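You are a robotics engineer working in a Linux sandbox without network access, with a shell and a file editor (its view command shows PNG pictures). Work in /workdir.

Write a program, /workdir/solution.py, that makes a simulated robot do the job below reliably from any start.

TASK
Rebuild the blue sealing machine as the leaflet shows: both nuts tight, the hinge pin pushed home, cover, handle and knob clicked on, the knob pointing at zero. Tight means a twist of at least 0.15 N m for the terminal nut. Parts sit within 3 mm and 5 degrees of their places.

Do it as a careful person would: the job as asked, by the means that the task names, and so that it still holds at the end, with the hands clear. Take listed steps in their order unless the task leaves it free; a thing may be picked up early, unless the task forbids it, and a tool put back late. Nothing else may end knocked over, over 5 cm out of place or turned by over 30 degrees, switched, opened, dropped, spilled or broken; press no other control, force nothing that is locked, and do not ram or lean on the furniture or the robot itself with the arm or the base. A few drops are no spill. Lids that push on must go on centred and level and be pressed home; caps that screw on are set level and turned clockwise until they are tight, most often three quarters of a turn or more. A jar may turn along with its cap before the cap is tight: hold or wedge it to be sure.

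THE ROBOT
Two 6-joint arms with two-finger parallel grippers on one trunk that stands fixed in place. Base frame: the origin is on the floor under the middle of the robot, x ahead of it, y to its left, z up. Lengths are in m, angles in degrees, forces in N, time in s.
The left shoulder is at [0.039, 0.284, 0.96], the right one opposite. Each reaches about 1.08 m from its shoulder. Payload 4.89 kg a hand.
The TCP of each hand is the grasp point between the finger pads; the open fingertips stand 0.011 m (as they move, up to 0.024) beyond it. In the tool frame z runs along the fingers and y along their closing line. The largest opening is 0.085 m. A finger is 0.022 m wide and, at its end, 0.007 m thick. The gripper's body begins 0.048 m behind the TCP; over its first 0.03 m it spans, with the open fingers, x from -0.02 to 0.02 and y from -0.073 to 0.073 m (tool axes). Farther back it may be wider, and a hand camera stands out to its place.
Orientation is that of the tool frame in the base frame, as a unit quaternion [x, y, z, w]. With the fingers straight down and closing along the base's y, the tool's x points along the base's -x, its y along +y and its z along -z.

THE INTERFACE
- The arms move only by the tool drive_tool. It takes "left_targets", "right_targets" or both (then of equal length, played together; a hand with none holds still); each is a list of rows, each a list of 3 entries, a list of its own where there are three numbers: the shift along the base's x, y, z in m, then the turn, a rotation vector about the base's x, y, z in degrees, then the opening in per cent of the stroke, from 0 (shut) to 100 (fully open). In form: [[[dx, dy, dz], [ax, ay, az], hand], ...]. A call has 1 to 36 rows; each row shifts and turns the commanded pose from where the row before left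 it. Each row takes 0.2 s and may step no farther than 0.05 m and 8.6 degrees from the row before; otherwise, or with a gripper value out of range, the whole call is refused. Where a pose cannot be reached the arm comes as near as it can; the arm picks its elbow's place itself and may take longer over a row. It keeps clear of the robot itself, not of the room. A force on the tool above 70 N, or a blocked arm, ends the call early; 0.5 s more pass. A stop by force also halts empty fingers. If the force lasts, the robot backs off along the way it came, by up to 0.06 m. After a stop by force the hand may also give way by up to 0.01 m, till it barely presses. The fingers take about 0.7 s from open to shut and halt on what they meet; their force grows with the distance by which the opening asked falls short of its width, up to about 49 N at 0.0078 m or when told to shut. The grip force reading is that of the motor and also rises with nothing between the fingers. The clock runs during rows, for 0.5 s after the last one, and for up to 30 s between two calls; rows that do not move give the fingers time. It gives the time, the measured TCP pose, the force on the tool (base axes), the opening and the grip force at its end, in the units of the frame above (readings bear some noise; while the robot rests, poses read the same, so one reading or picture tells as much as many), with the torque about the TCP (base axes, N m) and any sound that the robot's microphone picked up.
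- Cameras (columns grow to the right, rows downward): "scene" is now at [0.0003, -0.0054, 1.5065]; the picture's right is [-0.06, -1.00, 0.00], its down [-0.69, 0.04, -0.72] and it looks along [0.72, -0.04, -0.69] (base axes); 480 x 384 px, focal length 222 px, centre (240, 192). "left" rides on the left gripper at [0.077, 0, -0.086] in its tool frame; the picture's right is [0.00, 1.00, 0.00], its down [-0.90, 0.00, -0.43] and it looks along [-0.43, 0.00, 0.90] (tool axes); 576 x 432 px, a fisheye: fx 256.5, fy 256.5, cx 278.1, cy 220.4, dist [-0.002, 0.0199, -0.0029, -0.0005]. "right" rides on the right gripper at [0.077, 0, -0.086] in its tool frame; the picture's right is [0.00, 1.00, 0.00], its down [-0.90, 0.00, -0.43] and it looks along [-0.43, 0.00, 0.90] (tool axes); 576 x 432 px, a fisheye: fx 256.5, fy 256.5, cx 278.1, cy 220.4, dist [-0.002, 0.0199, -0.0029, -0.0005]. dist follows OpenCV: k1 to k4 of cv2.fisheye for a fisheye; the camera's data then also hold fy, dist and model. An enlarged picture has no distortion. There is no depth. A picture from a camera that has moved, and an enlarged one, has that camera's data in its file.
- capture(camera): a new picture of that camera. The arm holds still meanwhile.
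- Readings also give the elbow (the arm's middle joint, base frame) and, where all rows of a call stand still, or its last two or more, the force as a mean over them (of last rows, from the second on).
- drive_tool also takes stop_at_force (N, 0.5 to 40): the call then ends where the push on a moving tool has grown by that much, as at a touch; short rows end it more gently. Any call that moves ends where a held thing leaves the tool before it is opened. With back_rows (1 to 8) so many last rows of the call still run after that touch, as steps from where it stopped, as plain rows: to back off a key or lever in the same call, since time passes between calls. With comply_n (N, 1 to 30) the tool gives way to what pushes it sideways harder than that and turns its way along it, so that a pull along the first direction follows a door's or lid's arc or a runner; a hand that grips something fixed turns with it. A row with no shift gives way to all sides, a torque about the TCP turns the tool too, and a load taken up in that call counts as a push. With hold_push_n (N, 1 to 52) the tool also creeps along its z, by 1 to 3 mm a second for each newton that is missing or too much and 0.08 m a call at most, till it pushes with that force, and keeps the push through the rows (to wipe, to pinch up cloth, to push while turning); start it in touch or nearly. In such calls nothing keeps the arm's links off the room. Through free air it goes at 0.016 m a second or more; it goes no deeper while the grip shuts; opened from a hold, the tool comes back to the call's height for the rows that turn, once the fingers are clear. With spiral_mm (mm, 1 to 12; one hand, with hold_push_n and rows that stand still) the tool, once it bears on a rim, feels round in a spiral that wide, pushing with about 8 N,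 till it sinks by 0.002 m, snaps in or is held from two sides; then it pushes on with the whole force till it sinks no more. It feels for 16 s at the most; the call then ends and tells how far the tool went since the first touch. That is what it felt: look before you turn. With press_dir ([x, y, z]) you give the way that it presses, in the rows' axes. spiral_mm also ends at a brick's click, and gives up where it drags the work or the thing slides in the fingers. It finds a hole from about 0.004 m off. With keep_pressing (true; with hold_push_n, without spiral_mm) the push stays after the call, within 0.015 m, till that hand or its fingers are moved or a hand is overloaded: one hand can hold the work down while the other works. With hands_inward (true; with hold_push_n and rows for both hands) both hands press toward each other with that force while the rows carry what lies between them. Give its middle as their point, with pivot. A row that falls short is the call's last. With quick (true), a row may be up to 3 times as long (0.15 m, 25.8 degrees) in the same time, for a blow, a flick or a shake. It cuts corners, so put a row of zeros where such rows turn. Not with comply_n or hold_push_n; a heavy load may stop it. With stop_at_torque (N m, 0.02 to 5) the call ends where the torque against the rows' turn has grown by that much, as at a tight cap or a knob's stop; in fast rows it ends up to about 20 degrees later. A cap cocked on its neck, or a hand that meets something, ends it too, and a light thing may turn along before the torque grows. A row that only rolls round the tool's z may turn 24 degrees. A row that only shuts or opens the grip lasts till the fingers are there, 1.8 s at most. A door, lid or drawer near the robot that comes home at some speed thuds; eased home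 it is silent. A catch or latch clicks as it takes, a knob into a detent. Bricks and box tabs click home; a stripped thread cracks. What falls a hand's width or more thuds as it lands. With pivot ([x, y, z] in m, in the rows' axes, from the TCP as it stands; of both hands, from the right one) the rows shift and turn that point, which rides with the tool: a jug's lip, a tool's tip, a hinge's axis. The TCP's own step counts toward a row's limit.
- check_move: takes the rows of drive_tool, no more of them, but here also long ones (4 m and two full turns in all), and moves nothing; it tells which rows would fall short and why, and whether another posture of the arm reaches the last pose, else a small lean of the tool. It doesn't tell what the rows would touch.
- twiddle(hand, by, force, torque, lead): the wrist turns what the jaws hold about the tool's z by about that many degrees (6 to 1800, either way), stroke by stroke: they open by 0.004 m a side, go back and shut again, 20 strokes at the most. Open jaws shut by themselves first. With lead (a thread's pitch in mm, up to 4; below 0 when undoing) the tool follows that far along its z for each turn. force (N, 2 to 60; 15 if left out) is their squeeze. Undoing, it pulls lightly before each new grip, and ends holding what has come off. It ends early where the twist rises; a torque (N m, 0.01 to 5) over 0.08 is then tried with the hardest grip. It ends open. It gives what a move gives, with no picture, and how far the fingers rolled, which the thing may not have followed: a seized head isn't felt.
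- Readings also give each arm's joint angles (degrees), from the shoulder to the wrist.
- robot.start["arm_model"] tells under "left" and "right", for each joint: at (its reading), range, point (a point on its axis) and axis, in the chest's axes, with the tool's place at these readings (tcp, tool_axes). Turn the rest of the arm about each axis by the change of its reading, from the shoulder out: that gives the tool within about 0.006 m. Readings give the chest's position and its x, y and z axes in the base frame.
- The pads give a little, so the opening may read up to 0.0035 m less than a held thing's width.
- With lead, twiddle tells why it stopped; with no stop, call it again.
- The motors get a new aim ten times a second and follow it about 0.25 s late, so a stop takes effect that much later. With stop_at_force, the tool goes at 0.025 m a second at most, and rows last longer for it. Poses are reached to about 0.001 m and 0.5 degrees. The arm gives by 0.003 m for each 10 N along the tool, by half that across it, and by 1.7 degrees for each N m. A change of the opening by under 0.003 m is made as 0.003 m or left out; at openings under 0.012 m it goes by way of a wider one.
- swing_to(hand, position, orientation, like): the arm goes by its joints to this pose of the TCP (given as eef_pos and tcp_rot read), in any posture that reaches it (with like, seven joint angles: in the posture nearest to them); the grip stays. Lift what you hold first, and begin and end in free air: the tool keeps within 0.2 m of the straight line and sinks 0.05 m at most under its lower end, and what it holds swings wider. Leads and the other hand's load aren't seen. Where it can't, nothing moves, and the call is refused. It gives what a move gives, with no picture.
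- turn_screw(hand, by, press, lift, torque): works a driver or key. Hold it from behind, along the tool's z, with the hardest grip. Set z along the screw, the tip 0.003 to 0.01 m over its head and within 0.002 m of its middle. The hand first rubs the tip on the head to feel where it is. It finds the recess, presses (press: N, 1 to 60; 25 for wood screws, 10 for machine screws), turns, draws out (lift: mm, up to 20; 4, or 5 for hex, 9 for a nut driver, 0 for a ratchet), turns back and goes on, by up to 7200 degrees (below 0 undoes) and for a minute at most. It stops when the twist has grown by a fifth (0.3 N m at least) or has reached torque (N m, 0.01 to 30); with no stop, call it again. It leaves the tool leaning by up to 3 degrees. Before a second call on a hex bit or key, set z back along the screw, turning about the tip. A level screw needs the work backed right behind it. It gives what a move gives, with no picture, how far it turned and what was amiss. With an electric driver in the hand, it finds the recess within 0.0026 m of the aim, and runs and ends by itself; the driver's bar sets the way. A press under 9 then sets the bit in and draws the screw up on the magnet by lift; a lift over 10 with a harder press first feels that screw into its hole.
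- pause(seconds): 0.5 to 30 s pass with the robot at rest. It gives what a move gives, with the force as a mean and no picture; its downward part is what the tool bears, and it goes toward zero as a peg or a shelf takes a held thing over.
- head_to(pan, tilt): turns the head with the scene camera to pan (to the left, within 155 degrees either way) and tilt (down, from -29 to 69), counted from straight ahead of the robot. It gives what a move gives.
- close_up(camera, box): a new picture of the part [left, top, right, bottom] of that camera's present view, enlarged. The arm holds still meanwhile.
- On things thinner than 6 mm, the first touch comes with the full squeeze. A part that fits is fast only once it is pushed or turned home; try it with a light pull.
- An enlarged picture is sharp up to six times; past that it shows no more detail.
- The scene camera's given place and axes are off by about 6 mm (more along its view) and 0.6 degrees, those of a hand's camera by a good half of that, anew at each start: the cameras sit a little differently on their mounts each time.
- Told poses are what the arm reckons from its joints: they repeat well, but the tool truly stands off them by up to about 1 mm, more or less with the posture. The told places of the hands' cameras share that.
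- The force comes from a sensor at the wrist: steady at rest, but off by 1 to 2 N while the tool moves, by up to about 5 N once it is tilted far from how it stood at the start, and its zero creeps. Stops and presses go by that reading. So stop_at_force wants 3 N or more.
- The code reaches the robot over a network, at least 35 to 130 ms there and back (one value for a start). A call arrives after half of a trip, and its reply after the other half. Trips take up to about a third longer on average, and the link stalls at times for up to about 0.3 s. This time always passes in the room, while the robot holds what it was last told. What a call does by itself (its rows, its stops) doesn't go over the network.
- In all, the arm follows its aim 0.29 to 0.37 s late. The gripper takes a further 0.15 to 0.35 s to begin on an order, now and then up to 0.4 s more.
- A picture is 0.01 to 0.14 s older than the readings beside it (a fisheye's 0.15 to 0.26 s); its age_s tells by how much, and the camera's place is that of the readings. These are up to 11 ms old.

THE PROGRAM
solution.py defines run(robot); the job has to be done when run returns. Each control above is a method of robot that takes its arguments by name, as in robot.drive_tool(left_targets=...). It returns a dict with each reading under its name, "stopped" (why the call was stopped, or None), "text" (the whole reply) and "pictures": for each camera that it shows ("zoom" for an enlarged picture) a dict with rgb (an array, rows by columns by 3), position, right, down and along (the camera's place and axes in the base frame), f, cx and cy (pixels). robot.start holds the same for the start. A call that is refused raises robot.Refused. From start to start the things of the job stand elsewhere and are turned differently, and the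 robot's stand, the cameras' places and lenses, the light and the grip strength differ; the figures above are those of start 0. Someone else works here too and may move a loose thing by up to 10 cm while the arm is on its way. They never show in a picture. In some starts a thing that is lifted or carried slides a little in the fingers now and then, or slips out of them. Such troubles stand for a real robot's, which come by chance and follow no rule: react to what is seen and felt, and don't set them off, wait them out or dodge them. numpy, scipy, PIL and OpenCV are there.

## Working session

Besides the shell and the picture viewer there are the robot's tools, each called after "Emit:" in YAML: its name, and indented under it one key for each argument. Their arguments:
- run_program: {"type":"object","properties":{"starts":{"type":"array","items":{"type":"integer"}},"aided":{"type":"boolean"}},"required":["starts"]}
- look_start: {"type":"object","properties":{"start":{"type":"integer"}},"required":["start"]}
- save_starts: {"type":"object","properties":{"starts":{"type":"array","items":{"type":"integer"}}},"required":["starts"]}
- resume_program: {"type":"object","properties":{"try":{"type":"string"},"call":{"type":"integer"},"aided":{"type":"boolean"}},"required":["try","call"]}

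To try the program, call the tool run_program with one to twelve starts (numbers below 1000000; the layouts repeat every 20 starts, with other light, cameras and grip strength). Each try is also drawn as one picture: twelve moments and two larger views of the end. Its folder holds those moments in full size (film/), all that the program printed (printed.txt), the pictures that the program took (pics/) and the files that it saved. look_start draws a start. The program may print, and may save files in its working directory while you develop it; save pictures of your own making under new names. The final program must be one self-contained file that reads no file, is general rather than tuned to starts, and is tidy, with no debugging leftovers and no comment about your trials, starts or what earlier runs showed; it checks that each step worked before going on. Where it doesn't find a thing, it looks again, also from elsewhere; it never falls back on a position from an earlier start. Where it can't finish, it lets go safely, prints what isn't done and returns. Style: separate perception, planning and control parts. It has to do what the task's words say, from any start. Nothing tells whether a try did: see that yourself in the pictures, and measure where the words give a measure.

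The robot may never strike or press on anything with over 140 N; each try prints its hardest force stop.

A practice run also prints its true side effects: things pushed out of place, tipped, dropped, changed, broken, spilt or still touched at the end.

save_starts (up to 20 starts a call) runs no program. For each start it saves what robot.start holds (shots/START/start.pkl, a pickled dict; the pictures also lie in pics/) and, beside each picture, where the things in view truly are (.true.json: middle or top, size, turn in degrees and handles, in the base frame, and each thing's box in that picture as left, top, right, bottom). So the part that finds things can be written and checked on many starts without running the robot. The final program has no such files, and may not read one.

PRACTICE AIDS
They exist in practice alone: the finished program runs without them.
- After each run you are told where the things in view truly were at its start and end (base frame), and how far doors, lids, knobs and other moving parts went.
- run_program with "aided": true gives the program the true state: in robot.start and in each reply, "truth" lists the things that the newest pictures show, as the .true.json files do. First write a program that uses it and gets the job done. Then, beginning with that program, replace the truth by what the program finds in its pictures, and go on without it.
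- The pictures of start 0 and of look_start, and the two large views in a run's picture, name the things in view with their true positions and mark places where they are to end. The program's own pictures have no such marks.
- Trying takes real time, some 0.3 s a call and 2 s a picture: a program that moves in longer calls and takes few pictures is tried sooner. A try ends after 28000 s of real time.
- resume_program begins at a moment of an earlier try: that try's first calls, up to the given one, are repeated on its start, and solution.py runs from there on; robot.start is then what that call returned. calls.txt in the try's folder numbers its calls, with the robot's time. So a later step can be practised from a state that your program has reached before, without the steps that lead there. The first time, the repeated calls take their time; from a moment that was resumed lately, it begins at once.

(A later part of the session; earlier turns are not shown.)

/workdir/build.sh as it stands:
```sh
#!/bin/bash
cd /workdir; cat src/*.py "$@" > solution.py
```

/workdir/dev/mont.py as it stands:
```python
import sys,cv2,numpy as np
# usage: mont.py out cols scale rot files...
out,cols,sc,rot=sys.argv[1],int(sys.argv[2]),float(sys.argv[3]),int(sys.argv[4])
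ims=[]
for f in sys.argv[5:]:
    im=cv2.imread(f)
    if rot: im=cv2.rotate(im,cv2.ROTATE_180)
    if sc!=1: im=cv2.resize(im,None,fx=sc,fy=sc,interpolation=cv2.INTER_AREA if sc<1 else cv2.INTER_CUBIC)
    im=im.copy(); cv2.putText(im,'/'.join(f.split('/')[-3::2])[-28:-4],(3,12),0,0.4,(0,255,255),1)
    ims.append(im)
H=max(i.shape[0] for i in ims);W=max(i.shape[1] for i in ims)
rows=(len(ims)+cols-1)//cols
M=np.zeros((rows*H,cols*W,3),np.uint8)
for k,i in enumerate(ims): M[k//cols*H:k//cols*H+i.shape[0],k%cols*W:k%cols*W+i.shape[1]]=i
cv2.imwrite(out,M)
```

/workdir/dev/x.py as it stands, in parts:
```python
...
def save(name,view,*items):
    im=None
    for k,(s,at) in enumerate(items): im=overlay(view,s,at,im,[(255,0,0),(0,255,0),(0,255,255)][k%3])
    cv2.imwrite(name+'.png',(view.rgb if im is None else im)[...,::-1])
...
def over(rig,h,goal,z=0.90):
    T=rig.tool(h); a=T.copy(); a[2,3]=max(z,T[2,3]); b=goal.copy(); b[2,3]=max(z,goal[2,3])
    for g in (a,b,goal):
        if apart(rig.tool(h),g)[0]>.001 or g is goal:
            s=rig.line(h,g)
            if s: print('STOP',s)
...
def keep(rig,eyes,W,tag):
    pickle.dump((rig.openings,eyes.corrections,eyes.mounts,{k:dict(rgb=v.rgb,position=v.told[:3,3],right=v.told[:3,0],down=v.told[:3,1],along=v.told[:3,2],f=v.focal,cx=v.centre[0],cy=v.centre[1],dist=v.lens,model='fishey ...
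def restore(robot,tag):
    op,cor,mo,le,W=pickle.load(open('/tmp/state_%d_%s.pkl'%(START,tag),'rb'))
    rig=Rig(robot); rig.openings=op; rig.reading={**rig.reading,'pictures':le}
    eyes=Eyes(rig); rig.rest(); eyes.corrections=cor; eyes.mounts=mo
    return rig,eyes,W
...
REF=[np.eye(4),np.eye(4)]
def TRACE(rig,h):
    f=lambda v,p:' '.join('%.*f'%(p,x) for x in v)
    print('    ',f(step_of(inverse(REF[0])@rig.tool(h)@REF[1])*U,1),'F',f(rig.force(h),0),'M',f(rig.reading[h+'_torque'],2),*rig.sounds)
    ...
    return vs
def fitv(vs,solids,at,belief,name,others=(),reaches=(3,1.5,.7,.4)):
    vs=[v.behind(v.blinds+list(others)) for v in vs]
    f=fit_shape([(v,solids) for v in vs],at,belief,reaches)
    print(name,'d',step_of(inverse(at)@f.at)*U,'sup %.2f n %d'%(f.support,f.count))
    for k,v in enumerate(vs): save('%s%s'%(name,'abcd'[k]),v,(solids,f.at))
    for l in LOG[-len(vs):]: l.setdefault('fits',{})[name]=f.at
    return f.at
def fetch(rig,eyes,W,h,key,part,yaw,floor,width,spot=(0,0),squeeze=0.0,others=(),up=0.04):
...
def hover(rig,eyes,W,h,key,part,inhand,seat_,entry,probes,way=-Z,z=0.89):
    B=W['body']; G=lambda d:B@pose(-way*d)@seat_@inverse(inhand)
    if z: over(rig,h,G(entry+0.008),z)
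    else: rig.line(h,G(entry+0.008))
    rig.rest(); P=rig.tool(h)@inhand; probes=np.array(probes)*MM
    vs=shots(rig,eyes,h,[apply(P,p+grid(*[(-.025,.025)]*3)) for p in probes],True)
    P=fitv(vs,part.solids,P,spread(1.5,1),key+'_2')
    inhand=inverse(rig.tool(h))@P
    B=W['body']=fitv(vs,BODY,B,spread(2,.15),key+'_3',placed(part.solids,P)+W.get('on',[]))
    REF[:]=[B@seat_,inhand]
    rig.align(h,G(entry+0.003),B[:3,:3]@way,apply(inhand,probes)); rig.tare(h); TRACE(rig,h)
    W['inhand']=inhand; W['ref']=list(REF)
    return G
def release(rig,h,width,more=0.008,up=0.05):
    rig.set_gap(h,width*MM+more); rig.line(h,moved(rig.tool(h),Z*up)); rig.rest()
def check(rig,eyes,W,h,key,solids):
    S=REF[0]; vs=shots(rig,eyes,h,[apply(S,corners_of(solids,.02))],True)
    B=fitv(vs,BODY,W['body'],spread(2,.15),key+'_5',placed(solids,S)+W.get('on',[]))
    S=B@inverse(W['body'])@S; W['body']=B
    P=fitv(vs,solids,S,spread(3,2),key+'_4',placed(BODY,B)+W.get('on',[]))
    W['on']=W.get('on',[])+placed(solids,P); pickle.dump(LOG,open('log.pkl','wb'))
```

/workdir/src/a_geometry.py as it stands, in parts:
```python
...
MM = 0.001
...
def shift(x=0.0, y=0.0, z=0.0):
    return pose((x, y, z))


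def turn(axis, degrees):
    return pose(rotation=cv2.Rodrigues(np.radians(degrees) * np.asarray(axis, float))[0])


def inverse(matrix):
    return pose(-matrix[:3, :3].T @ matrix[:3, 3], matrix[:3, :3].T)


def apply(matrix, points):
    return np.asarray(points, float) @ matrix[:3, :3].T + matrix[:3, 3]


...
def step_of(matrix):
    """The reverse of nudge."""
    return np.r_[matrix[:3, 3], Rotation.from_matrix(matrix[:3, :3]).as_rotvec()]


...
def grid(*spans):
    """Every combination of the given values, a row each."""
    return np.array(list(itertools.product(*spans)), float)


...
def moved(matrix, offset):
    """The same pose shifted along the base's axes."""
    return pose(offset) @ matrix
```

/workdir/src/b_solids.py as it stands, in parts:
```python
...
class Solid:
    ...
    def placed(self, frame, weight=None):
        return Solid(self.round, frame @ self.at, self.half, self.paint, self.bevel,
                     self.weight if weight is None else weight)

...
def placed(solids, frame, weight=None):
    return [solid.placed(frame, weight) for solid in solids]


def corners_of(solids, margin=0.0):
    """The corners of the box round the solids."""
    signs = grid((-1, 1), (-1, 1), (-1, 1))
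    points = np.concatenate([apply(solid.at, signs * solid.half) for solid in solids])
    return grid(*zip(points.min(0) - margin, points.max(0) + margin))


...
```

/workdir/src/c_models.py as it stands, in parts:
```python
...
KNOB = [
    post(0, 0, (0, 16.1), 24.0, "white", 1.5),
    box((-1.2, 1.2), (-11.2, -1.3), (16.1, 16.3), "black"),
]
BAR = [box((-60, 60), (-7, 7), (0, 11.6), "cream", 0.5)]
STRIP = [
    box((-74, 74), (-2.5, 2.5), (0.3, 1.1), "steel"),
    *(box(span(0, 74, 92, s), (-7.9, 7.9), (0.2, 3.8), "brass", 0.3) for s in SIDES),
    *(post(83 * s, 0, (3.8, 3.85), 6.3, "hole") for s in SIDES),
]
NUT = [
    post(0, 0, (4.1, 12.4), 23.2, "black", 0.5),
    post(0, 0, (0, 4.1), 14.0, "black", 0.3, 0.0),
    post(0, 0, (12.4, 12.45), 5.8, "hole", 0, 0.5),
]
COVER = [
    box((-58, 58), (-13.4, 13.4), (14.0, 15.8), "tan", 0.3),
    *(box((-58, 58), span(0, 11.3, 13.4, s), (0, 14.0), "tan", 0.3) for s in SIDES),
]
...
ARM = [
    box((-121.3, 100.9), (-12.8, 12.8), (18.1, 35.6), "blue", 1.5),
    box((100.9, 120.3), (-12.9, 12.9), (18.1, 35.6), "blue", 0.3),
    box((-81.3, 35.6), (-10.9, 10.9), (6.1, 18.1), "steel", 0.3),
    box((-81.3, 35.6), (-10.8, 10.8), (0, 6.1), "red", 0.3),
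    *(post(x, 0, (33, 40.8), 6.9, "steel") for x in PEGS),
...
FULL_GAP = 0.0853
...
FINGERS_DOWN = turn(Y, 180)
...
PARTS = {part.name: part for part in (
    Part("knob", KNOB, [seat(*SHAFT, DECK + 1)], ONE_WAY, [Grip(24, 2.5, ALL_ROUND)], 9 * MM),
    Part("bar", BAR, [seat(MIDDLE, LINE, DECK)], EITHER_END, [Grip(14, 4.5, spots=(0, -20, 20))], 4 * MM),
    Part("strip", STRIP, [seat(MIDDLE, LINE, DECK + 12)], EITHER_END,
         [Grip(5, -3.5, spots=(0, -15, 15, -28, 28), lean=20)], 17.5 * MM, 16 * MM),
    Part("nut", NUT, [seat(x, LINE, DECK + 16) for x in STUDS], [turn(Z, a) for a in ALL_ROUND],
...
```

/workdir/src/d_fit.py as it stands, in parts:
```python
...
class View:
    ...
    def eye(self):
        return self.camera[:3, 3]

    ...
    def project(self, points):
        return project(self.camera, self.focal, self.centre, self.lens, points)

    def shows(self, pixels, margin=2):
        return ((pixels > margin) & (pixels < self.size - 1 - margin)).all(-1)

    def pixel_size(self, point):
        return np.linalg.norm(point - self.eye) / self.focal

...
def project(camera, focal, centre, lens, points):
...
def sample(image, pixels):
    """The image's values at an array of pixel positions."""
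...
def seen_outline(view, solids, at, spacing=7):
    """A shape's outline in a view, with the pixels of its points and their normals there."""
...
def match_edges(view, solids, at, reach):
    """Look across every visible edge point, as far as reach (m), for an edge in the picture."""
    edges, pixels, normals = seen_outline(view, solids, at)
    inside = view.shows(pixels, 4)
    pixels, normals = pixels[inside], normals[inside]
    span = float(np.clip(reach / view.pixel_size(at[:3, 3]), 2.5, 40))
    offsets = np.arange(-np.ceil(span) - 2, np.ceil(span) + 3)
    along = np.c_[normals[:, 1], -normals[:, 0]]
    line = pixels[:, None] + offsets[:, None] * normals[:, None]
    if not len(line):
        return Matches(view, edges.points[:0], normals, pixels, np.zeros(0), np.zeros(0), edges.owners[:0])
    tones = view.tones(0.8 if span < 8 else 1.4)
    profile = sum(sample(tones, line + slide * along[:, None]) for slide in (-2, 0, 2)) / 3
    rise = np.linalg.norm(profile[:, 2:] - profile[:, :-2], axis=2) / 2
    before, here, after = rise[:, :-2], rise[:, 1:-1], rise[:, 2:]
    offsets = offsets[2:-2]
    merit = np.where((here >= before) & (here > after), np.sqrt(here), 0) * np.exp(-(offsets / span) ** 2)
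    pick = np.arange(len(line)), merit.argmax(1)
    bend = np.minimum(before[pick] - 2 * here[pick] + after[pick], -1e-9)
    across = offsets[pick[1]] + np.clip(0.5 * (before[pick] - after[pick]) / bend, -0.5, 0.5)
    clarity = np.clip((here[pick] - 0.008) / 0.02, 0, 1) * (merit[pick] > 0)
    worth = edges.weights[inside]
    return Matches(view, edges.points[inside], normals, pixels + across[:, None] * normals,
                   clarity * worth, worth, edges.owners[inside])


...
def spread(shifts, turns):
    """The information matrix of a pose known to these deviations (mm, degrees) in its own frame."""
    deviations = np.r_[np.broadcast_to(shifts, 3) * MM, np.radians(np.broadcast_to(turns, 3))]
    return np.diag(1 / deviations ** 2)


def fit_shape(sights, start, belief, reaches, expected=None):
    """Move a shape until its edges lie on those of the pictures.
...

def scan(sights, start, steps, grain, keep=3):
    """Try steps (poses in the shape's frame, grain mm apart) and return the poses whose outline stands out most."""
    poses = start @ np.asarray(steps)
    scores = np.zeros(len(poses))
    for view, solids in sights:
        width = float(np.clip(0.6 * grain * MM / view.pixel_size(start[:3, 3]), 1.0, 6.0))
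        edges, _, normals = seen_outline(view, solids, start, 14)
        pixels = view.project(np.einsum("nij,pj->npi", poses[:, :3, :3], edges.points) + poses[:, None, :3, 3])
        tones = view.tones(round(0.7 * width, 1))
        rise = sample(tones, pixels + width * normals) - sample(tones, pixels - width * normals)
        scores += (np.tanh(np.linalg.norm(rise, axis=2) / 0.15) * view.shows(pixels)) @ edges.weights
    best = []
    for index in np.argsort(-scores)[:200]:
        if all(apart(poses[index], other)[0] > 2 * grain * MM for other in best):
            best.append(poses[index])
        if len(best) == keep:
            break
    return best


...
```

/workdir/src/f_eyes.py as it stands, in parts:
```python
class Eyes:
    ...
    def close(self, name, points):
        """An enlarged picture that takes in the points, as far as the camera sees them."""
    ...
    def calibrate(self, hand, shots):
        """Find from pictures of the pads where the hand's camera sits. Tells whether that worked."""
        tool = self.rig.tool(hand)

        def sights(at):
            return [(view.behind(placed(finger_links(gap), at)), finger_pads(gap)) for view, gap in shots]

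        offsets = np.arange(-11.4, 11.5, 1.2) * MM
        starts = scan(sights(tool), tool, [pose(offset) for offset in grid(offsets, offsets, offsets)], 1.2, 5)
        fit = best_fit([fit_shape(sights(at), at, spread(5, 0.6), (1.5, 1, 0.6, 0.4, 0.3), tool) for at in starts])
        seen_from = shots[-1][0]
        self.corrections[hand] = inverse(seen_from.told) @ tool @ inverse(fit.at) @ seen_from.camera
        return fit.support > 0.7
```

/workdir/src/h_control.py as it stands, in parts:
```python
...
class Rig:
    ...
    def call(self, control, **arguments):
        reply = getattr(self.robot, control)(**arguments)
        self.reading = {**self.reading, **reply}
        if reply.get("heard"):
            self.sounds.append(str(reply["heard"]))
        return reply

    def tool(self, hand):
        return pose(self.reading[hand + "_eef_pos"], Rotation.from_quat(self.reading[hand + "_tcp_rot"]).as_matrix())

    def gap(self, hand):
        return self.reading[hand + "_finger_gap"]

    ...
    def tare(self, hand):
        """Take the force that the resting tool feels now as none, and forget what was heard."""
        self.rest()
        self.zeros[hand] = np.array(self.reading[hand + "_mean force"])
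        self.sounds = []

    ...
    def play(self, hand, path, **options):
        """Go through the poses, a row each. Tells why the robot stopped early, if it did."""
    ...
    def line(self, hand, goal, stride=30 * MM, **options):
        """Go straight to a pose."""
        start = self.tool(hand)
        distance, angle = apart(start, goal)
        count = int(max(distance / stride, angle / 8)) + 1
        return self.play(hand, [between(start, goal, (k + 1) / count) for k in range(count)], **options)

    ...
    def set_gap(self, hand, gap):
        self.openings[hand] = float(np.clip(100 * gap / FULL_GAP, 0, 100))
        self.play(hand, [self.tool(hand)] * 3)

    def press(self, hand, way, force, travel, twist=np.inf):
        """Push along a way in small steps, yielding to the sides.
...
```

Emit:
resume_program:
  try: "013_start0"
  call: 92
  aided: true

```text
start 0: the program ran to its end; ended at 220 s after 106 calls; force stops 0; side effects: bs nut is still touched; picture: runs/019_start0/film.png
truly, at the start (base frame, m): sealing machine body middle [0.792, -0.039, 0.781], turned -85.0 degrees; insulating bar middle [0.679, 0.139, 0.736], turned -93.0 degrees; heating strip middle [0.66, -0.048, 0.748], turned -93.0 degrees; pressing arm middle [0.7, -0.304, 0.751], turned -88.0 degrees; hinge pin middle [0.777, -0.258, 0.755], turned -110.0 degrees; terminal nut middle [0.802, 0.303, 0.736], turned -9.0 degrees; terminal nut middle [0.795, 0.145, 0.736], turned 72.0 degrees; strip cover middle [0.715, 0.279, 0.738], turned -115.0 degrees; arm handle middle [0.886, 0.225, 0.737], turned 77.0 degrees; timer knob middle [0.914, -0.321, 0.738], turned -123.0 degrees; strip rest middle [0.66, -0.048, 0.738], turned -93.0 degrees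; pin rest middle [0.777, -0.259, 0.743], turned -110.0 degrees
truly, at the end (base frame, m): sealing machine body middle [0.791, -0.039, 0.781], turned -85.0 degrees; insulating bar middle [0.805, -0.013, 0.787], turned -85.0 degrees; heating strip middle [0.805, -0.01, 0.795], turned -85.0 degrees; pressing arm middle [0.7, -0.304, 0.751], turned -88.0 degrees; hinge pin middle [0.777, -0.258, 0.755], turned -110.0 degrees; terminal nut middle [0.802, 0.303, 0.736], turned -9.0 degrees; terminal nut middle [0.798, 0.072, 0.806], turned 72.0 degrees; strip cover middle [0.715, 0.279, 0.738], turned -115.0 degrees; arm handle middle [0.886, 0.225, 0.737], turned 77.0 degrees; timer knob middle [0.758, -0.012, 0.787], turned -87.0 degrees; strip rest middle [0.66, -0.048, 0.738], turned -93.0 degrees; leaflet middle [0.988, -0.045, 0.863], turned -91.0 degrees; pin rest middle [0.777, -0.259, 0.743], turned -110.0 degrees; year block middle [0.735, -0.487, 0.753], turned -89.0 degrees; month block middle [0.736, -0.542, 0.753], turned -89.0 degrees; day block middle [0.79, -0.487, 0.753], turned -89.0 degrees
 -0.5 -0.1 F -0 0 2 M -0.20 -0.12 0.01
     0.3 0.2 3.3 0.2 -0.5 -0.1 F -1 1 3 M -0.24 -0.13 -0.02
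     0.4 0.1 3.1 0.1 -0.8 -0.1 F -1 1 5 M -0.33 -0.15 -0.03
bar_5 d [-2.5   0.07  0.46  0.04  0.16  0.03] sup 0.82 n 687
bar_4 d [ 2.3  -0.18  1.05 -1.08 -0.98 -0.2 ] sup 0.89 n 184
== fetch strip cam side [-0.05 -1.   -0.  ]
strip_0 d [-1.14  0.09 -0.68  0.01  0.01  0.23] sup 0.83 n 283
shut t=154 p=[ 0.04 -0.24 21.88] F=[-1.   0.8  0. ] M=[-0.11 -0.14  0.02] gap=4.8 gf=46 stop= 
strip_2 d [ 0.33 -0.39 -0.47 -0.44  0.66  0.21] sup 0.72 n 442
strip_3 d [-0.29 -0.22 -0.56 -0.06  0.13 -0.01] sup 0.83 n 229
      align 2 [-0.2   0.1   0.74]
     -0.1 -0.1 21.3 -0.0 0.0 0.0 F 0 0 0 M -0.04 -0.12 0.01
     -0.2 -0.1 19.0 -0.0 0.0 0.0 F 0 -0 0 M -0.02 -0.12 0.01
     -0.1 -0.1 17.9 -0.0 0.0 0.0 F 0 0 -0 M -0.07 -0.12 0.01
     -0.1 -0.1 15.9 -0.0 0.0 0.0 F 0 0 -0 M -0.06 -0.12 0.02
     0.1 -0.1 14.6 -0.0 0.0 0.0 F 0 0 0 M -0.08 -0.12 0.01
     -0.1 0.0 13.3 -0.0 0.0 0.0 F 0 -0 0 M -0.01 -0.12 0.01
     0.0 -0.3 11.9 -0.0 0.0 0.0 F 0 0 -0 M -0.05 -0.08 0.00
     -0.1 0.0 9.8 -0.0 0.0 0.0 F 0 0 -0 M -0.05 -0.14 0.01
     0.0 0.0 8.8 -0.0 0.0 0.0 F 0 0 -0 M -0.09 -0.11 0.00
     0.0 0.0 6.6 -0.0 0.0 0.0 F 0 -0 -0 M -0.04 -0.12 0.01
     -0.0 0.1 5.6 -0.0 0.0 0.0 F 0 -0 0 M -0.01 -0.13 0.01
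     0.1 0.2 4.7 -0.0 0.0 0.0 F 0 -0 1 M -0.04 -0.10 0.00
     0.1 0.1 4.6 0.0 -0.0 0.0 F 0 -0 2 M -0.04 -0.07 0.00
     0.1 0.1 4.5 0.0 -0.0 0.0 F -0 0 5 M -0.07 -0.07 0.00
strip_5 d [ 0.16  0.1   0.49 -0.01  0.11 -0.  ] sup 0.79 n 436
strip_4 d [-0.2  -0.07  0.12 -0.33  0.01 -0.04] sup 0.85 n 354
== fetch nut2 cam side [-1.   -0.09 -0.  ]
nut2_0 d [ 0.22 -0.84 -0.61 -0.   -0.06  0.  ] sup 0.71 n 138
shut t=198 p=[-0.26 -0.23 27.71] F=[-0.6  0.5 -0.1] M=[-0.07 -0.09  0.  ] gap=22.8 gf=49 stop= 
nut_2 d [-0.2  -0.59 -0.46 -0.64 -0.38 -0.  ] sup 0.72 n 155
nut_3 d [ 0.94  0.53 -0.16  0.05 -0.17  0.04] sup 0.80 n 259
      align 4 [-0.18  0.18  0.25]
     0.1 0.2 16.8 -0.0 0.1 -0.1 F 0 -0 0 M 0.01 -0.12 -0.01
     0.3 0.2 14.7 -0.0 0.1 -0.1 F 0 0 0 M -0.02 -0.12 0.00
     0.2 0.2 12.5 -0.0 0.1 -0.1 F 0 -0 0 M 0.00 -0.09 0.00
     -0.0 -0.1 10.6 -0.1 0.0 -0.1 F 1 -0 0 M -0.02 -0.05 0.00
     0.1 -0.0 8.5 -0.1 0.0 -0.1 F 0 -0 1 M 0.01 -0.07 0.01
     0.1 -0.0 6.4 -0.1 0.0 -0.1 F 0 0 0 M -0.02 -0.06 0.01
     -0.0 -0.1 3.8 -0.1 0.0 -0.1 F 0 -0 -0 M -0.06 -0.11 0.00
     -0.0 -0.0 3.9 -0.1 0.0 -0.1 F -0 -0 3 M -0.03 -0.10 0.00
     -0.0 -0.0 3.9 -0.1 0.0 -0.1 F -1 1 7 M -0.03 -0.06 0.00
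```

```bash
cd /workdir/runs/019_start0; head -n -18 printed.txt | cut -c1-170; python ../../dev/mont.py /tmp/m.png 4 0.65 0 strip_2a.png strip_2b.png strip_2c.png strip_3a.png strip_4a.png strip_4b.png nut_2b.png nut_3a.png
```

```text
== fetch bar cam side [-0.05 -1.   -0.  ]
bar_0 d [-0.73  0.28 -0.1  -0.    0.16 -0.35] sup 0.93 n 148
shut t=123 p=[-0.25 -0.33 29.5 ] F=[-0.6  0.4  0.3] M=[-0.06 -0.08  0.01] gap=13.9 gf=49 stop= 
bar_2 d [-0.16 -0.15 -0.02  1.09  0.24 -0.1 ] sup 0.73 n 225
bar_3 d [ 0.08  0.41  1.04  0.14 -0.11  0.04] sup 0.57 n 495
      align 0 [ 0.08 -0.14 -0.05]
     0.1 -0.0 6.8 0.2 -0.2 -0.1 F 0 0 -0 M -0.06 -0.06 0.01
     0.1 -0.1 4.7 0.2 -0.2 -0.1 F -0 -0 0 M -0.02 -0.09 0.01
     0.4 0.0 3.4 0.1 -0.5 -0.1 F -0 0 2 M -0.20 -0.12 0.01
     0.3 0.2 3.3 0.2 -0.5 -0.1 F -1 1 3 M -0.24 -0.13 -0.02
     0.4 0.1 3.1 0.1 -0.8 -0.1 F -1 1 5 M -0.33 -0.15 -0.03
bar_5 d [-2.5   0.07  0.46  0.04  0.16  0.03] sup 0.82 n 687
bar_4 d [ 2.3  -0.18  1.05 -1.08 -0.98 -0.2 ] sup 0.89 n 184
== fetch strip cam side [-0.05 -1.   -0.  ]
strip_0 d [-1.14  0.09 -0.68  0.01  0.01  0.23] sup 0.83 n 283
shut t=154 p=[ 0.04 -0.24 21.88] F=[-1.   0.8  0. ] M=[-0.11 -0.14  0.02] gap=4.8 gf=46 stop= 
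strip_2 d [ 0.33 -0.39 -0.47 -0.44  0.66  0.21] sup 0.72 n 442
strip_3 d [-0.29 -0.22 -0.56 -0.06  0.13 -0.01] sup 0.83 n 229
      align 2 [-0.2   0.1   0.74]
     -0.1 -0.1 21.3 -0.0 0.0 0.0 F 0 0 0 M -0.04 -0.12 0.01
     -0.2 -0.1 19.0 -0.0 0.0 0.0 F 0 -0 0 M -0.02 -0.12 0.01
     -0.1 -0.1 17.9 -0.0 0.0 0.0 F 0 0 -0 M -0.07 -0.12 0.01
     -0.1 -0.1 15.9 -0.0 0.0 0.0 F 0 0 -0 M -0.06 -0.12 0.02
     0.1 -0.1 14.6 -0.0 0.0 0.0 F 0 0 0 M -0.08 -0.12 0.01
     -0.1 0.0 13.3 -0.0 0.0 0.0 F 0 -0 0 M -0.01 -0.12 0.01
     0.0 -0.3 11.9 -0.0 0.0 0.0 F 0 0 -0 M -0.05 -0.08 0.00
     -0.1 0.0 9.8 -0.0 0.0 0.0 F 0 0 -0 M -0.05 -0.14 0.01
     0.0 0.0 8.8 -0.0 0.0 0.0 F 0 0 -0 M -0.09 -0.11 0.00
     0.0 0.0 6.6 -0.0 0.0 0.0 F 0 -0 -0 M -0.04 -0.12 0.01
     -0.0 0.1 5.6 -0.0 0.0 0.0 F 0 -0 0 M -0.01 -0.13 0.01
     0.1 0.2 4.7 -0.0 0.0 0.0 F 0 -0 1 M -0.04 -0.10 0.00
     0.1 0.1 4.6 0.0 -0.0 0.0 F 0 -0 2 M -0.04 -0.07 0.00
```

View /tmp/m.png

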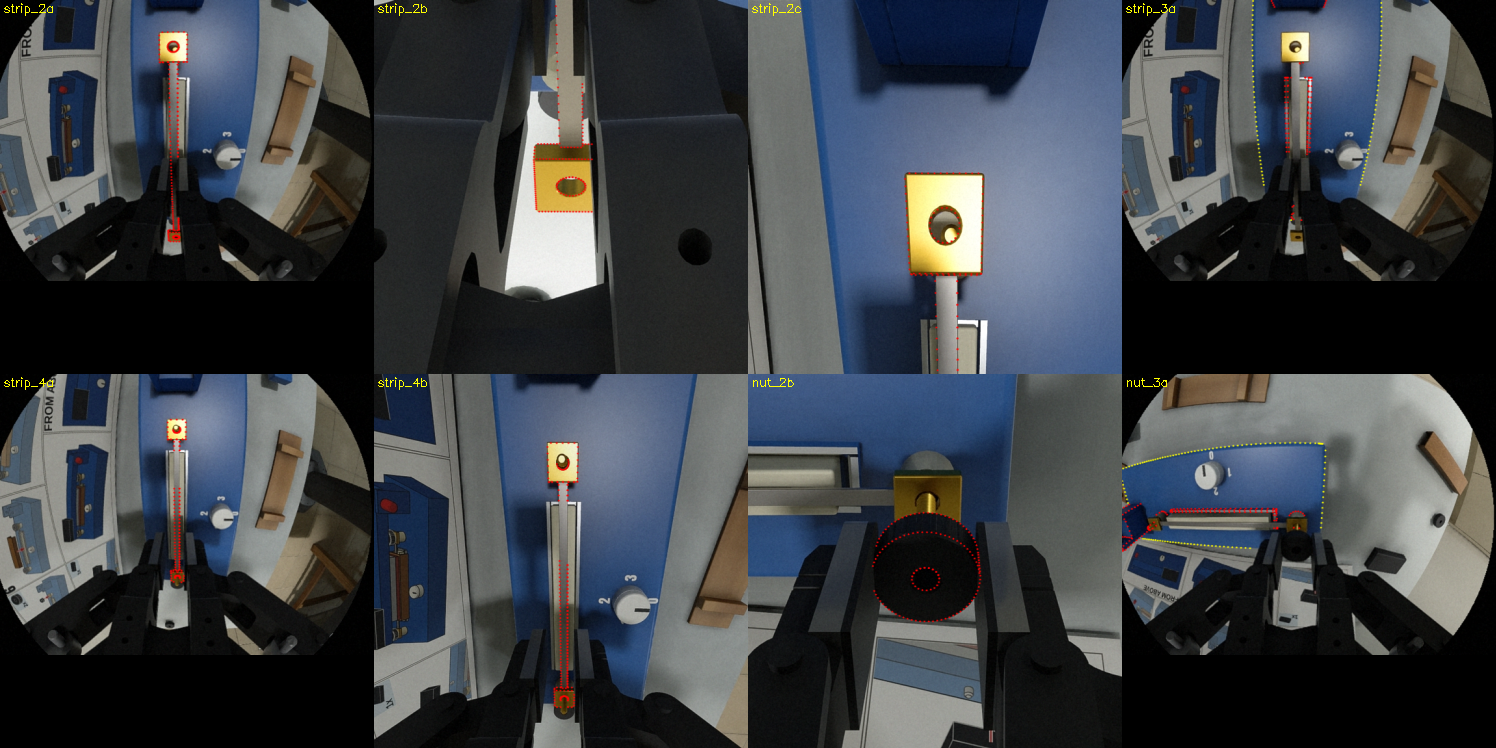

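```bash
cd /workdir
cat > dev/e12.py <<'E'
def run(robot):
    rig,eyes,W=restore(robot,'b'); h='left'; REF[:]=W['ref']
    rig.line(h,moved(rig.tool(h),Z*0.0015)); TRACE(rig,h)
    for k in range(5):
        r=rig.call('twiddle',hand=h,by=360,force=20,torque=0.25,lead=1.0)
        print([l for l in r['text'].split('\n') if not l.startswith(('left_','right_','chest','head','truth',' '))],{k:v for k,v in r.items() if not k.startswith(('left_','right_','chest','head','truth','text'))} if k==0 else '')
        TRACE(rig,h)
        v=eyes.close(h,apply(REF[0],grid(*[(-.02,.025)]*3))); save('n%d'%k,v)
        P=fit_shape([(v,NUT)],REF[0]@shift(0,0,.002),spread((1,1,3),.2),(3,1.5,.7,.4)).at; print(step_of(inverse(REF[0])@P)*U)
        if r['stopped']: break
E
./build.sh dev/x.py dev/e12.py; tail -1 runs/019_start0/calls.txt
```

```text
198 220.2 s drive_tool
```

Emit:
resume_program:
  try: "019_start0"
  call: 198
  aided: true

```text
start 0: the program ran to its end; ended at 372 s after 12 calls; force stops 0; side effects: none; picture: runs/020_start0/film.png
truly, at the start (base frame, m): sealing machine body middle [0.792, -0.039, 0.781], turned -85.0 degrees; insulating bar middle [0.679, 0.139, 0.736], turned -93.0 degrees; heating strip middle [0.66, -0.048, 0.748], turned -93.0 degrees; pressing arm middle [0.7, -0.304, 0.751], turned -88.0 degrees; hinge pin middle [0.777, -0.258, 0.755], turned -110.0 degrees; terminal nut middle [0.802, 0.303, 0.736], turned -9.0 degrees; terminal nut middle [0.795, 0.145, 0.736], turned 72.0 degrees; strip cover middle [0.715, 0.279, 0.738], turned -115.0 degrees; arm handle middle [0.886, 0.225, 0.737], turned 77.0 degrees; timer knob middle [0.914, -0.321, 0.738], turned -123.0 degrees; strip rest middle [0.66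, -0.048, 0.738], turned -93.0 degrees; pin rest middle [0.777, -0.259, 0.743], turned -110.0 degrees
truly, at the end (base frame, m): sealing machine body middle [0.791, -0.039, 0.781], turned -85.0 degrees; insulating bar middle [0.805, -0.013, 0.787], turned -85.0 degrees; heating strip middle [0.805, -0.01, 0.795], turned -85.0 degrees; pressing arm middle [0.7, -0.304, 0.751], turned -88.0 degrees; hinge pin middle [0.777, -0.258, 0.755], turned -110.0 degrees; terminal nut middle [0.802, 0.303, 0.736], turned -9.0 degrees; terminal nut middle [0.798, 0.072, 0.802], turned 80.0 degrees; strip cover middle [0.715, 0.279, 0.738], turned -115.0 degrees; arm handle middle [0.886, 0.225, 0.737], turned 77.0 degrees; timer knob middle [0.758, -0.012, 0.787], turned -87.0 degrees; strip rest middle [0.66, -0.048, 0.738], turned -93.0 degrees; leaflet middle [0.988, -0.045, 0.863], turned -91.0 degrees; pin rest middle [0.777, -0.259, 0.743], turned -110.0 degrees; year block middle [0.735, -0.487, 0.753], turned -89.0 degrees; month block middle [0.736, -0.542, 0.753], turned -89.0 degrees; day block middle [0.736, -0.597, 0.753], turned -89.0 degrees
     0.1 -0.1 3.7 -0.0 0.1 -0.1 F -2 0 4 M -0.05 -0.10 -0.01
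['time: 251.3', 'fingers rolled: 360.0', 'strokes: 4'] {'stopped': None, 'time': 251.3, 'fingers rolled': 360.0, 'strokes': 4, 'pictures': {}}
     -0.4 1.1 3.3 0.3 -0.2 -0.2 F -0 0 -0 M -0.07 -0.05 -0.01
[-0.11  0.35  3.48  0.05  0.04 -0.  ]
['time: 281.6', 'fingers rolled: 360.0', 'strokes: 4'] 
     -0.2 1.0 2.2 0.2 -0.2 -0.4 F -1 1 -0 M -0.10 -0.15 0.00
[-0.13  0.74  2.76  0.06  0.04 -0.  ]
['time: 311.8', 'fingers rolled: 360.0', 'strokes: 4'] 
     -0.2 1.0 2.1 1.1 -0.4 -0.5 F -1 1 -0 M -0.09 -0.16 0.00
[-0.12  0.38  2.13  0.07  0.06 -0.  ]
['time: 342.3', 'fingers rolled: 360.0', 'strokes: 4'] 
     0.1 0.9 1.1 1.5 -0.2 0.0 F -1 1 -0 M -0.10 -0.16 0.00
[-0.04  0.62  1.35  0.02  0.04  0.  ]
['time: 372.2', 'fingers rolled: 360.0', 'strokes: 4'] 
     -0.4 1.5 0.3 2.1 0.3 -0.3 F -1 0 0 M -0.06 -0.11 0.00
[-0.16  0.38  0.28 -0.01  0.04  0.  ]
```

```bash
cd /workdir
cat > dev/e12.py <<'E'
def run(robot):
    rig,eyes,W=restore(robot,'b'); h='left'; REF[:]=W['ref']
    G=REF[0]@inverse(REF[1]); rig.openings[h]=100*rig.gap(h)/FULL_GAP; print(rig.gap(h)); rig.line(h,G)
    for k in range(2):
        r=rig.call('twiddle',hand=h,by=360,force=20,torque=0.25,lead=0.8)
        print([l for l in r['text'].split('\n') if not l.startswith(('left_','right_','chest','head','truth',' '))],{k:v for k,v in r.items() if not k.startswith(('left_','right_','chest','head','truth','text'))} if k==0 else '')
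        TRACE(rig,h)
    rig.line(h,G); rig.set_gap(h,0); rig.tare(h)
    for k in range(8):
        rig.play(h,[rig.tool(h)@turn(Z,1.0)]); TRACE(rig,h)
E
./build.sh dev/x.py dev/e12.py; tail -1 runs/020_start0/calls.txt
```

```text
210 372.2 s close_up
```

Emit:
resume_program:
  try: "020_start0"
  call: 210
  aided: true

```text
start 0: the program ran to its end; ended at 425 s after 15 calls; force stops 0; side effects: bs nut is still touched; picture: runs/021_start0/film.png
truly, at the start (base frame, m): sealing machine body middle [0.792, -0.039, 0.781], turned -85.0 degrees; insulating bar middle [0.679, 0.139, 0.736], turned -93.0 degrees; heating strip middle [0.66, -0.048, 0.748], turned -93.0 degrees; pressing arm middle [0.7, -0.304, 0.751], turned -88.0 degrees; hinge pin middle [0.777, -0.258, 0.755], turned -110.0 degrees; terminal nut middle [0.802, 0.303, 0.736], turned -9.0 degrees; terminal nut middle [0.795, 0.145, 0.736], turned 72.0 degrees; strip cover middle [0.715, 0.279, 0.738], turned -115.0 degrees; arm handle middle [0.886, 0.225, 0.737], turned 77.0 degrees; timer knob middle [0.914, -0.321, 0.738], turned -123.0 degrees; strip rest middle [0.66, -0.048, 0.738], turned -93.0 degrees; pin rest middle [0.777, -0.259, 0.743], turned -110.0 degrees
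truly, at the end (base frame, m): sealing machine body middle [0.791, -0.039, 0.781], turned -85.0 degrees; insulating bar middle [0.805, -0.013, 0.787], turned -85.0 degrees; heating strip middle [0.805, -0.01, 0.795], turned -85.0 degrees; pressing arm middle [0.7, -0.304, 0.751], turned -88.0 degrees; terminal nut middle [0.802, 0.303, 0.736], turned -9.0 degrees; terminal nut middle [0.798, 0.072, 0.802], turned 168.0 degrees; strip cover middle [0.715, 0.279, 0.738], turned -115.0 degrees; arm handle middle [0.886, 0.225, 0.737], turned 77.0 degrees; timer knob middle [0.758, -0.012, 0.787], turned -87.0 degrees; strip rest middle [0.66, -0.048, 0.738], turned -93.0 degrees; leaflet middle [0.988, -0.045, 0.863], turned -91.0 degrees; pin rest middle [0.777, -0.259, 0.743], turned -110.0 degrees; year block middle [0.735, -0.487, 0.753], turned -89.0 degrees; month block middle [0.736, -0.542, 0.753], turned -89.0 degrees; day block middle [0.79, -0.487, 0.753], turned -89.0 degrees; type board middle [0.763, -0.542, 0.734], turned -89.0 degrees
0.0343
['time: 400.7', 'fingers rolled: 242.0', 'strokes: 4', 'stopped: the twist at the wrist rose to the torque asked for'] {'stopped': 'the twist at the wrist rose to the torque asked for', 'time': 400.7, 'fingers rolled': 242.0, 'strokes': 4, 'pictures': {}}
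     -0.5 0.8 -0.9 0.1 0.5 -21.8 F -1 1 0 M -0.10 -0.13 0.01
['time: 413.1', 'fingers rolled: 0.0', 'strokes: 2', 'stopped: the twist at the wrist rose to the torque asked for'] 
     -0.5 0.8 -0.8 0.1 0.5 -24.1 F -1 0 -0 M -0.08 -0.11 0.01
     0.1 -0.2 -0.1 -0.1 -0.1 -0.7 F -0 -1 -0 M 0.02 -0.14 0.07
     0.1 -0.3 0.0 -0.2 -0.1 -1.8 F 0 -0 0 M -0.05 -0.13 0.10
     0.1 -0.3 -0.1 -0.2 -0.1 -2.7 F -0 -1 0 M -0.01 -0.19 0.07
     0.1 -0.3 0.0 0.0 -0.0 -3.9 F -0 1 1 M -0.21 -0.06 0.12
     0.1 -0.2 0.0 0.0 -0.0 -4.8 F -0 0 -0 M -0.10 -0.06 0.09
     0.0 -0.3 0.0 -0.1 -0.2 -5.8 F -0 -0 0 M -0.07 -0.15 0.13
     0.0 -0.3 0.0 -0.1 -0.1 -6.7 F 0 0 -0 M -0.14 -0.06 0.11
     -0.0 -0.3 0.0 -0.1 -0.0 -7.8 F -0 -0 0 M -0.09 -0.06 0.13
```

```bash
cd /workdir; cat > dev/e12.py <<'E'
def run(robot):
    rig,eyes,W=restore(robot,'b'); h='left'; REF[:]=W['ref']; rig.openings[h]=0
    def nutyaw(): return [(t['yaw'],t['centre'][2]) for t in rig.call('capture',camera=h)['truth'] if 'nut' in t['name'] and t['centre'][2]>.78]
    print(nutyaw())
    for k in range(14):
        rig.play(h,[rig.tool(h)@turn(Z,3.0)]); TRACE(rig,h)
        if k%4==3: print(nutyaw())
        if rig.reading[h+'_torque'][2]>.35: break
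    print(nutyaw())
E
./build.sh dev/x.py dev/e12.py; tail -1 runs/021_start0/calls.txt
```

```text
225 424.8 s drive_tool
```

Emit:
resume_program:
  try: "021_start0"
  call: 225
  aided: true

```text
start 0: the program ran to its end; ended at 439 s after 20 calls; force stops 0; side effects: bs nut is still touched; picture: runs/022_start0/film.png
truly, at the start (base frame, m): sealing machine body middle [0.792, -0.039, 0.781], turned -85.0 degrees; insulating bar middle [0.679, 0.139, 0.736], turned -93.0 degrees; heating strip middle [0.66, -0.048, 0.748], turned -93.0 degrees; pressing arm middle [0.7, -0.304, 0.751], turned -88.0 degrees; hinge pin middle [0.777, -0.258, 0.755], turned -110.0 degrees; terminal nut middle [0.802, 0.303, 0.736], turned -9.0 degrees; terminal nut middle [0.795, 0.145, 0.736], turned 72.0 degrees; strip cover middle [0.715, 0.279, 0.738], turned -115.0 degrees; arm handle middle [0.886, 0.225, 0.737], turned 77.0 degrees; timer knob middle [0.914, -0.321, 0.738], turned -123.0 degrees; strip rest middle [0.66, -0.048, 0.738], turned -93.0 degrees; pin rest middle [0.777, -0.259, 0.743], turned -110.0 degrees
truly, at the end (base frame, m): sealing machine body middle [0.791, -0.039, 0.781], turned -85.0 degrees; insulating bar middle [0.805, -0.013, 0.787], turned -85.0 degrees; heating strip middle [0.805, -0.01, 0.795], turned -86.0 degrees; pressing arm middle [0.7, -0.304, 0.751], turned -88.0 degrees; hinge pin middle [0.777, -0.258, 0.755], turned -110.0 degrees; terminal nut middle [0.802, 0.303, 0.736], turned -9.0 degrees; terminal nut middle [0.798, 0.072, 0.802], turned 130.0 degrees; strip cover middle [0.715, 0.279, 0.738], turned -115.0 degrees; arm handle middle [0.886, 0.225, 0.737], turned 77.0 degrees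; timer knob middle [0.758, -0.012, 0.787], turned -87.0 degrees; strip rest middle [0.66, -0.048, 0.738], turned -93.0 degrees; leaflet middle [0.988, -0.045, 0.863], turned -91.0 degrees; pin rest middle [0.777, -0.259, 0.743], turned -110.0 degrees; year block middle [0.735, -0.487, 0.753], turned -89.0 degrees; month block middle [0.736, -0.542, 0.753], turned -89.0 degrees; day block middle [0.79, -0.487, 0.753], turned -89.0 degrees
[(168.0, 0.802)]
     0.0 -0.4 -0.4 -0.2 0.1 -10.7 F -2 -1 0 M -0.02 -0.24 0.13
     -0.0 -0.4 -0.4 -0.2 0.2 -13.6 F -1 1 -0 M -0.11 -0.12 0.19
     -0.1 -0.4 -0.4 -0.2 0.2 -16.6 F -1 1 0 M 0.00 -0.17 0.21
     -0.2 -0.4 -0.3 -0.3 0.2 -19.6 F -1 1 -0 M -0.17 -0.13 0.20
[(156.0, 0.802)]
     -0.3 -0.3 -0.3 -0.3 0.4 -22.5 F -2 -0 -0 M -0.12 -0.17 0.20
     -0.4 -0.3 -0.3 -0.3 0.4 -25.5 F -2 0 0 M -0.22 -0.05 0.22
     -0.4 -0.3 -0.3 -0.3 0.4 -28.4 F -1 -1 0 M 0.08 -0.32 0.21
     -0.4 -0.4 -0.3 -0.3 0.3 -31.7 F -2 -1 1 M -0.16 -0.01 0.22
[(144.0, 0.802)]
     -0.5 -0.3 -0.3 -0.4 0.4 -34.5 F -2 -3 -0 M 0.07 -0.29 0.19
     -0.6 -0.2 -0.3 -0.2 0.4 -37.6 F -2 -3 0 M -0.10 -0.22 0.20
     -0.5 -0.1 -0.3 -0.3 0.4 -40.5 F -2 -4 0 M -0.02 -0.24 0.21
     -0.6 -0.0 -0.3 -0.5 0.4 -43.6 F -3 -4 1 M 0.01 -0.32 0.24
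[(134.0, 0.802)]
     -0.6 0.2 -0.3 -0.2 0.6 -46.6 F 0 -2 0 M -0.22 -0.01 0.28
     -0.7 0.2 -0.2 -0.3 0.7 -49.5 F -1 -3 -0 M -0.12 -0.08 0.24
[(130.0, 0.802)]
```

```bash
cd /workdir
python - <<'E'
s=open('/workdir/src/d_fit.py').read()
a=s.index('def scan(')
s=s[:a]+'''def trial_steps(shifts, turns, grain, size):
    """Poses all over these ranges (mm, degrees), so close that a shape of that size (mm) moves a grain between them."""
    gaps = np.r_[[grain] * 3, [np.degrees(grain / size)] * 3]
    ranges = np.r_[shifts, turns]
    table = grid(*(np.linspace(-far, far, 2 * int(np.ceil(far / gap)) + 1) for far, gap in zip(ranges, gaps)))
    steps = np.tile(np.eye(4), (len(table), 1, 1))
    steps[:, :3, 3] = table[:, :3] * MM
    steps[:, :3, :3] = Rotation.from_rotvec(table[:, 3:], degrees=True).as_matrix()
    return steps


def scan(sights, start, steps, grain, keep):
    """Try steps from a pose, and return the few unlike poses at which the outline stands out most."""
    poses = start @ steps
    scores = np.zeros(len(poses))
    for view, solids in sights:
        width = float(np.clip(0.6 * grain * MM / view.pixel_size(start[:3, 3]), 1.0, 6.0))
        edges, _, normals = seen_outline(view, solids, start, 14)
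        if not len(normals):
            continue
        pixels = view.project(edges.points @ poses[:, :3, :3].transpose(0, 2, 1) + poses[:, None, :3, 3])
        tones = view.tones(round(0.7 * width, 1))
        rise = sample(tones, pixels + width * normals) - sample(tones, pixels - width * normals)
        scores += (np.tanh(np.linalg.norm(rise, axis=2) / 0.15) * view.shows(pixels)) @ edges.weights
    corners, best = corners_of(sights[0][1]), []
    for at in poses[np.argsort(-scores)[:300]]:
        if all(np.abs(apply(at, corners) - apply(other, corners)).max() > 1.9 * grain * MM for other in best):
            best.append(at)
        if len(best) == keep:
            break
    return best


def locate(sights, guess, belief, shifts, turns=(0, 0, 0), grain=1.0, keep=3):
    """The best fit of a shape within these ranges (mm, degrees, in its own frame) of a guess."""
    size = np.abs(corners_of(sights[0][1])).max() / MM
    starts = scan(sights, guess, trial_steps(shifts, turns, grain, size), grain, keep)
    reaches = np.geomspace(1.5 * grain, 0.35, 4)
    fits = [fit_shape(sights, at, belief, reaches, guess) for at in starts]
    return max(fits, key=lambda fit: fit.support * np.sqrt(fit.count))


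'''
open('/workdir/src/d_fit.py','w').write(s)
s=open('/workdir/src/f_eyes.py').read()
a=s.index('        offsets = np.arange'); b=s.index('        seen_from')
s=s[:a]+'''        rough = locate(sights(tool), tool, spread(5, 0.6), (11, 11, 11), grain=1.2, keep=5)
        fit = fit_shape(sights(rough.at), rough.at, spread(5, 0.6), (0.8, 0.4, 0.3), tool)
'''+s[b:]
open('/workdir/src/f_eyes.py','w').write(s)
s=open('/workdir/dev/x.py').read()
s=s.replace("def fitv(vs,solids,at,belief,name,others=(),reaches=(3,1.5,.7,.4)):","def fitv(vs,solids,at,belief,name,others=(),rng=((3,3,3),)):").replace("f=fit_shape([(v,solids) for v in vs],at,belief,reaches)\n    print(name,'d',step_of(inverse(at)@f.at)*U,'sup %.2f n %d'%(f.support,f.count))\n    for k","f=locate([(v,solids) for v in vs],at,belief,*rng)\n    print(name,'d',step_of(inverse(at)@f.at)*U,'sup %.2f n %d'%(f.support,f.count))\n    for k")
s=s.replace("P=fitv(vs,part.solids,P,spread(1.5,1),key+'_2')\n","P=fitv(vs,placed(part.solids,inhand),rig.tool(h),spread((2,.4,2),(.15,3,.4)),key+'_2',rng=((3,0,3),(0,2,0)))@inhand\n")
open('/workdir/dev/x.py','w').write(s)
E
cat > dev/e9.py <<'E'
def run(robot):
    rig,eyes,W=restore(robot,'a'); h='right'
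    release(rig,h,24); over(rig,h,shift(0.45,-0.40,1.0)@FINGERS_DOWN)
    B=W['body']; W['on']=placed(KNOB,W['S'])
    h='left'; part=PARTS['bar']
    inhand=fetch(rig,eyes,W,h,'bar',part,180,5.0,14)
    G=hover(rig,eyes,W,h,'bar',part,inhand,part.seats[0],0.004,[(-50,0,0),(50,0,0)])
    rig.press(h,-Z,4,0.012)
    release(rig,h,14); check(rig,eyes,W,h,'bar',BAR)
    part=PARTS['strip']
    inhand=fetch(rig,eyes,W,h,'strip',part,180,-2.5,5)
    G=hover(rig,eyes,W,h,'strip',part,inhand,part.seats[0],0.0175,[(-83,0,0),(83,0,0)])
    rig.press(h,-Z,3,0.025,0.15)
    release(rig,h,5); check(rig,eyes,W,h,'strip',STRIP)
    part=PARTS['cover']
    inhand=fetch(rig,eyes,W,h,'cover',part,180,4,26.8)
    G=hover(rig,eyes,W,h,'cover',part,inhand,part.seats[0],0.0145,[(-45,0,0),(45,0,0)])
    rig.press(h,-Z,25,0.025)
    release(rig,h,26.8); check(rig,eyes,W,h,'cover',COVER)
    over(rig,h,shift(0.45,0.40,1.0)@FINGERS_DOWN)
    h='right'; part=PARTS['arm']
    inhand=fetch(rig,eyes,W,h,'arm',part,180,19,25.6,spot=(20,0))
    G=hover(rig,eyes,W,h,'arm',part,inhand,part.seats[0],0.020,[(105,0,27),(-20,0,20)])
    rig.press(h,-Z,5,0.028)
    release(rig,h,25.6); check(rig,eyes,W,h,'arm',ARM)
    keep(rig,eyes,W,'c'); print('kept')
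E
./build.sh dev/x.py dev/e9.py
```

```text
(no output)
```

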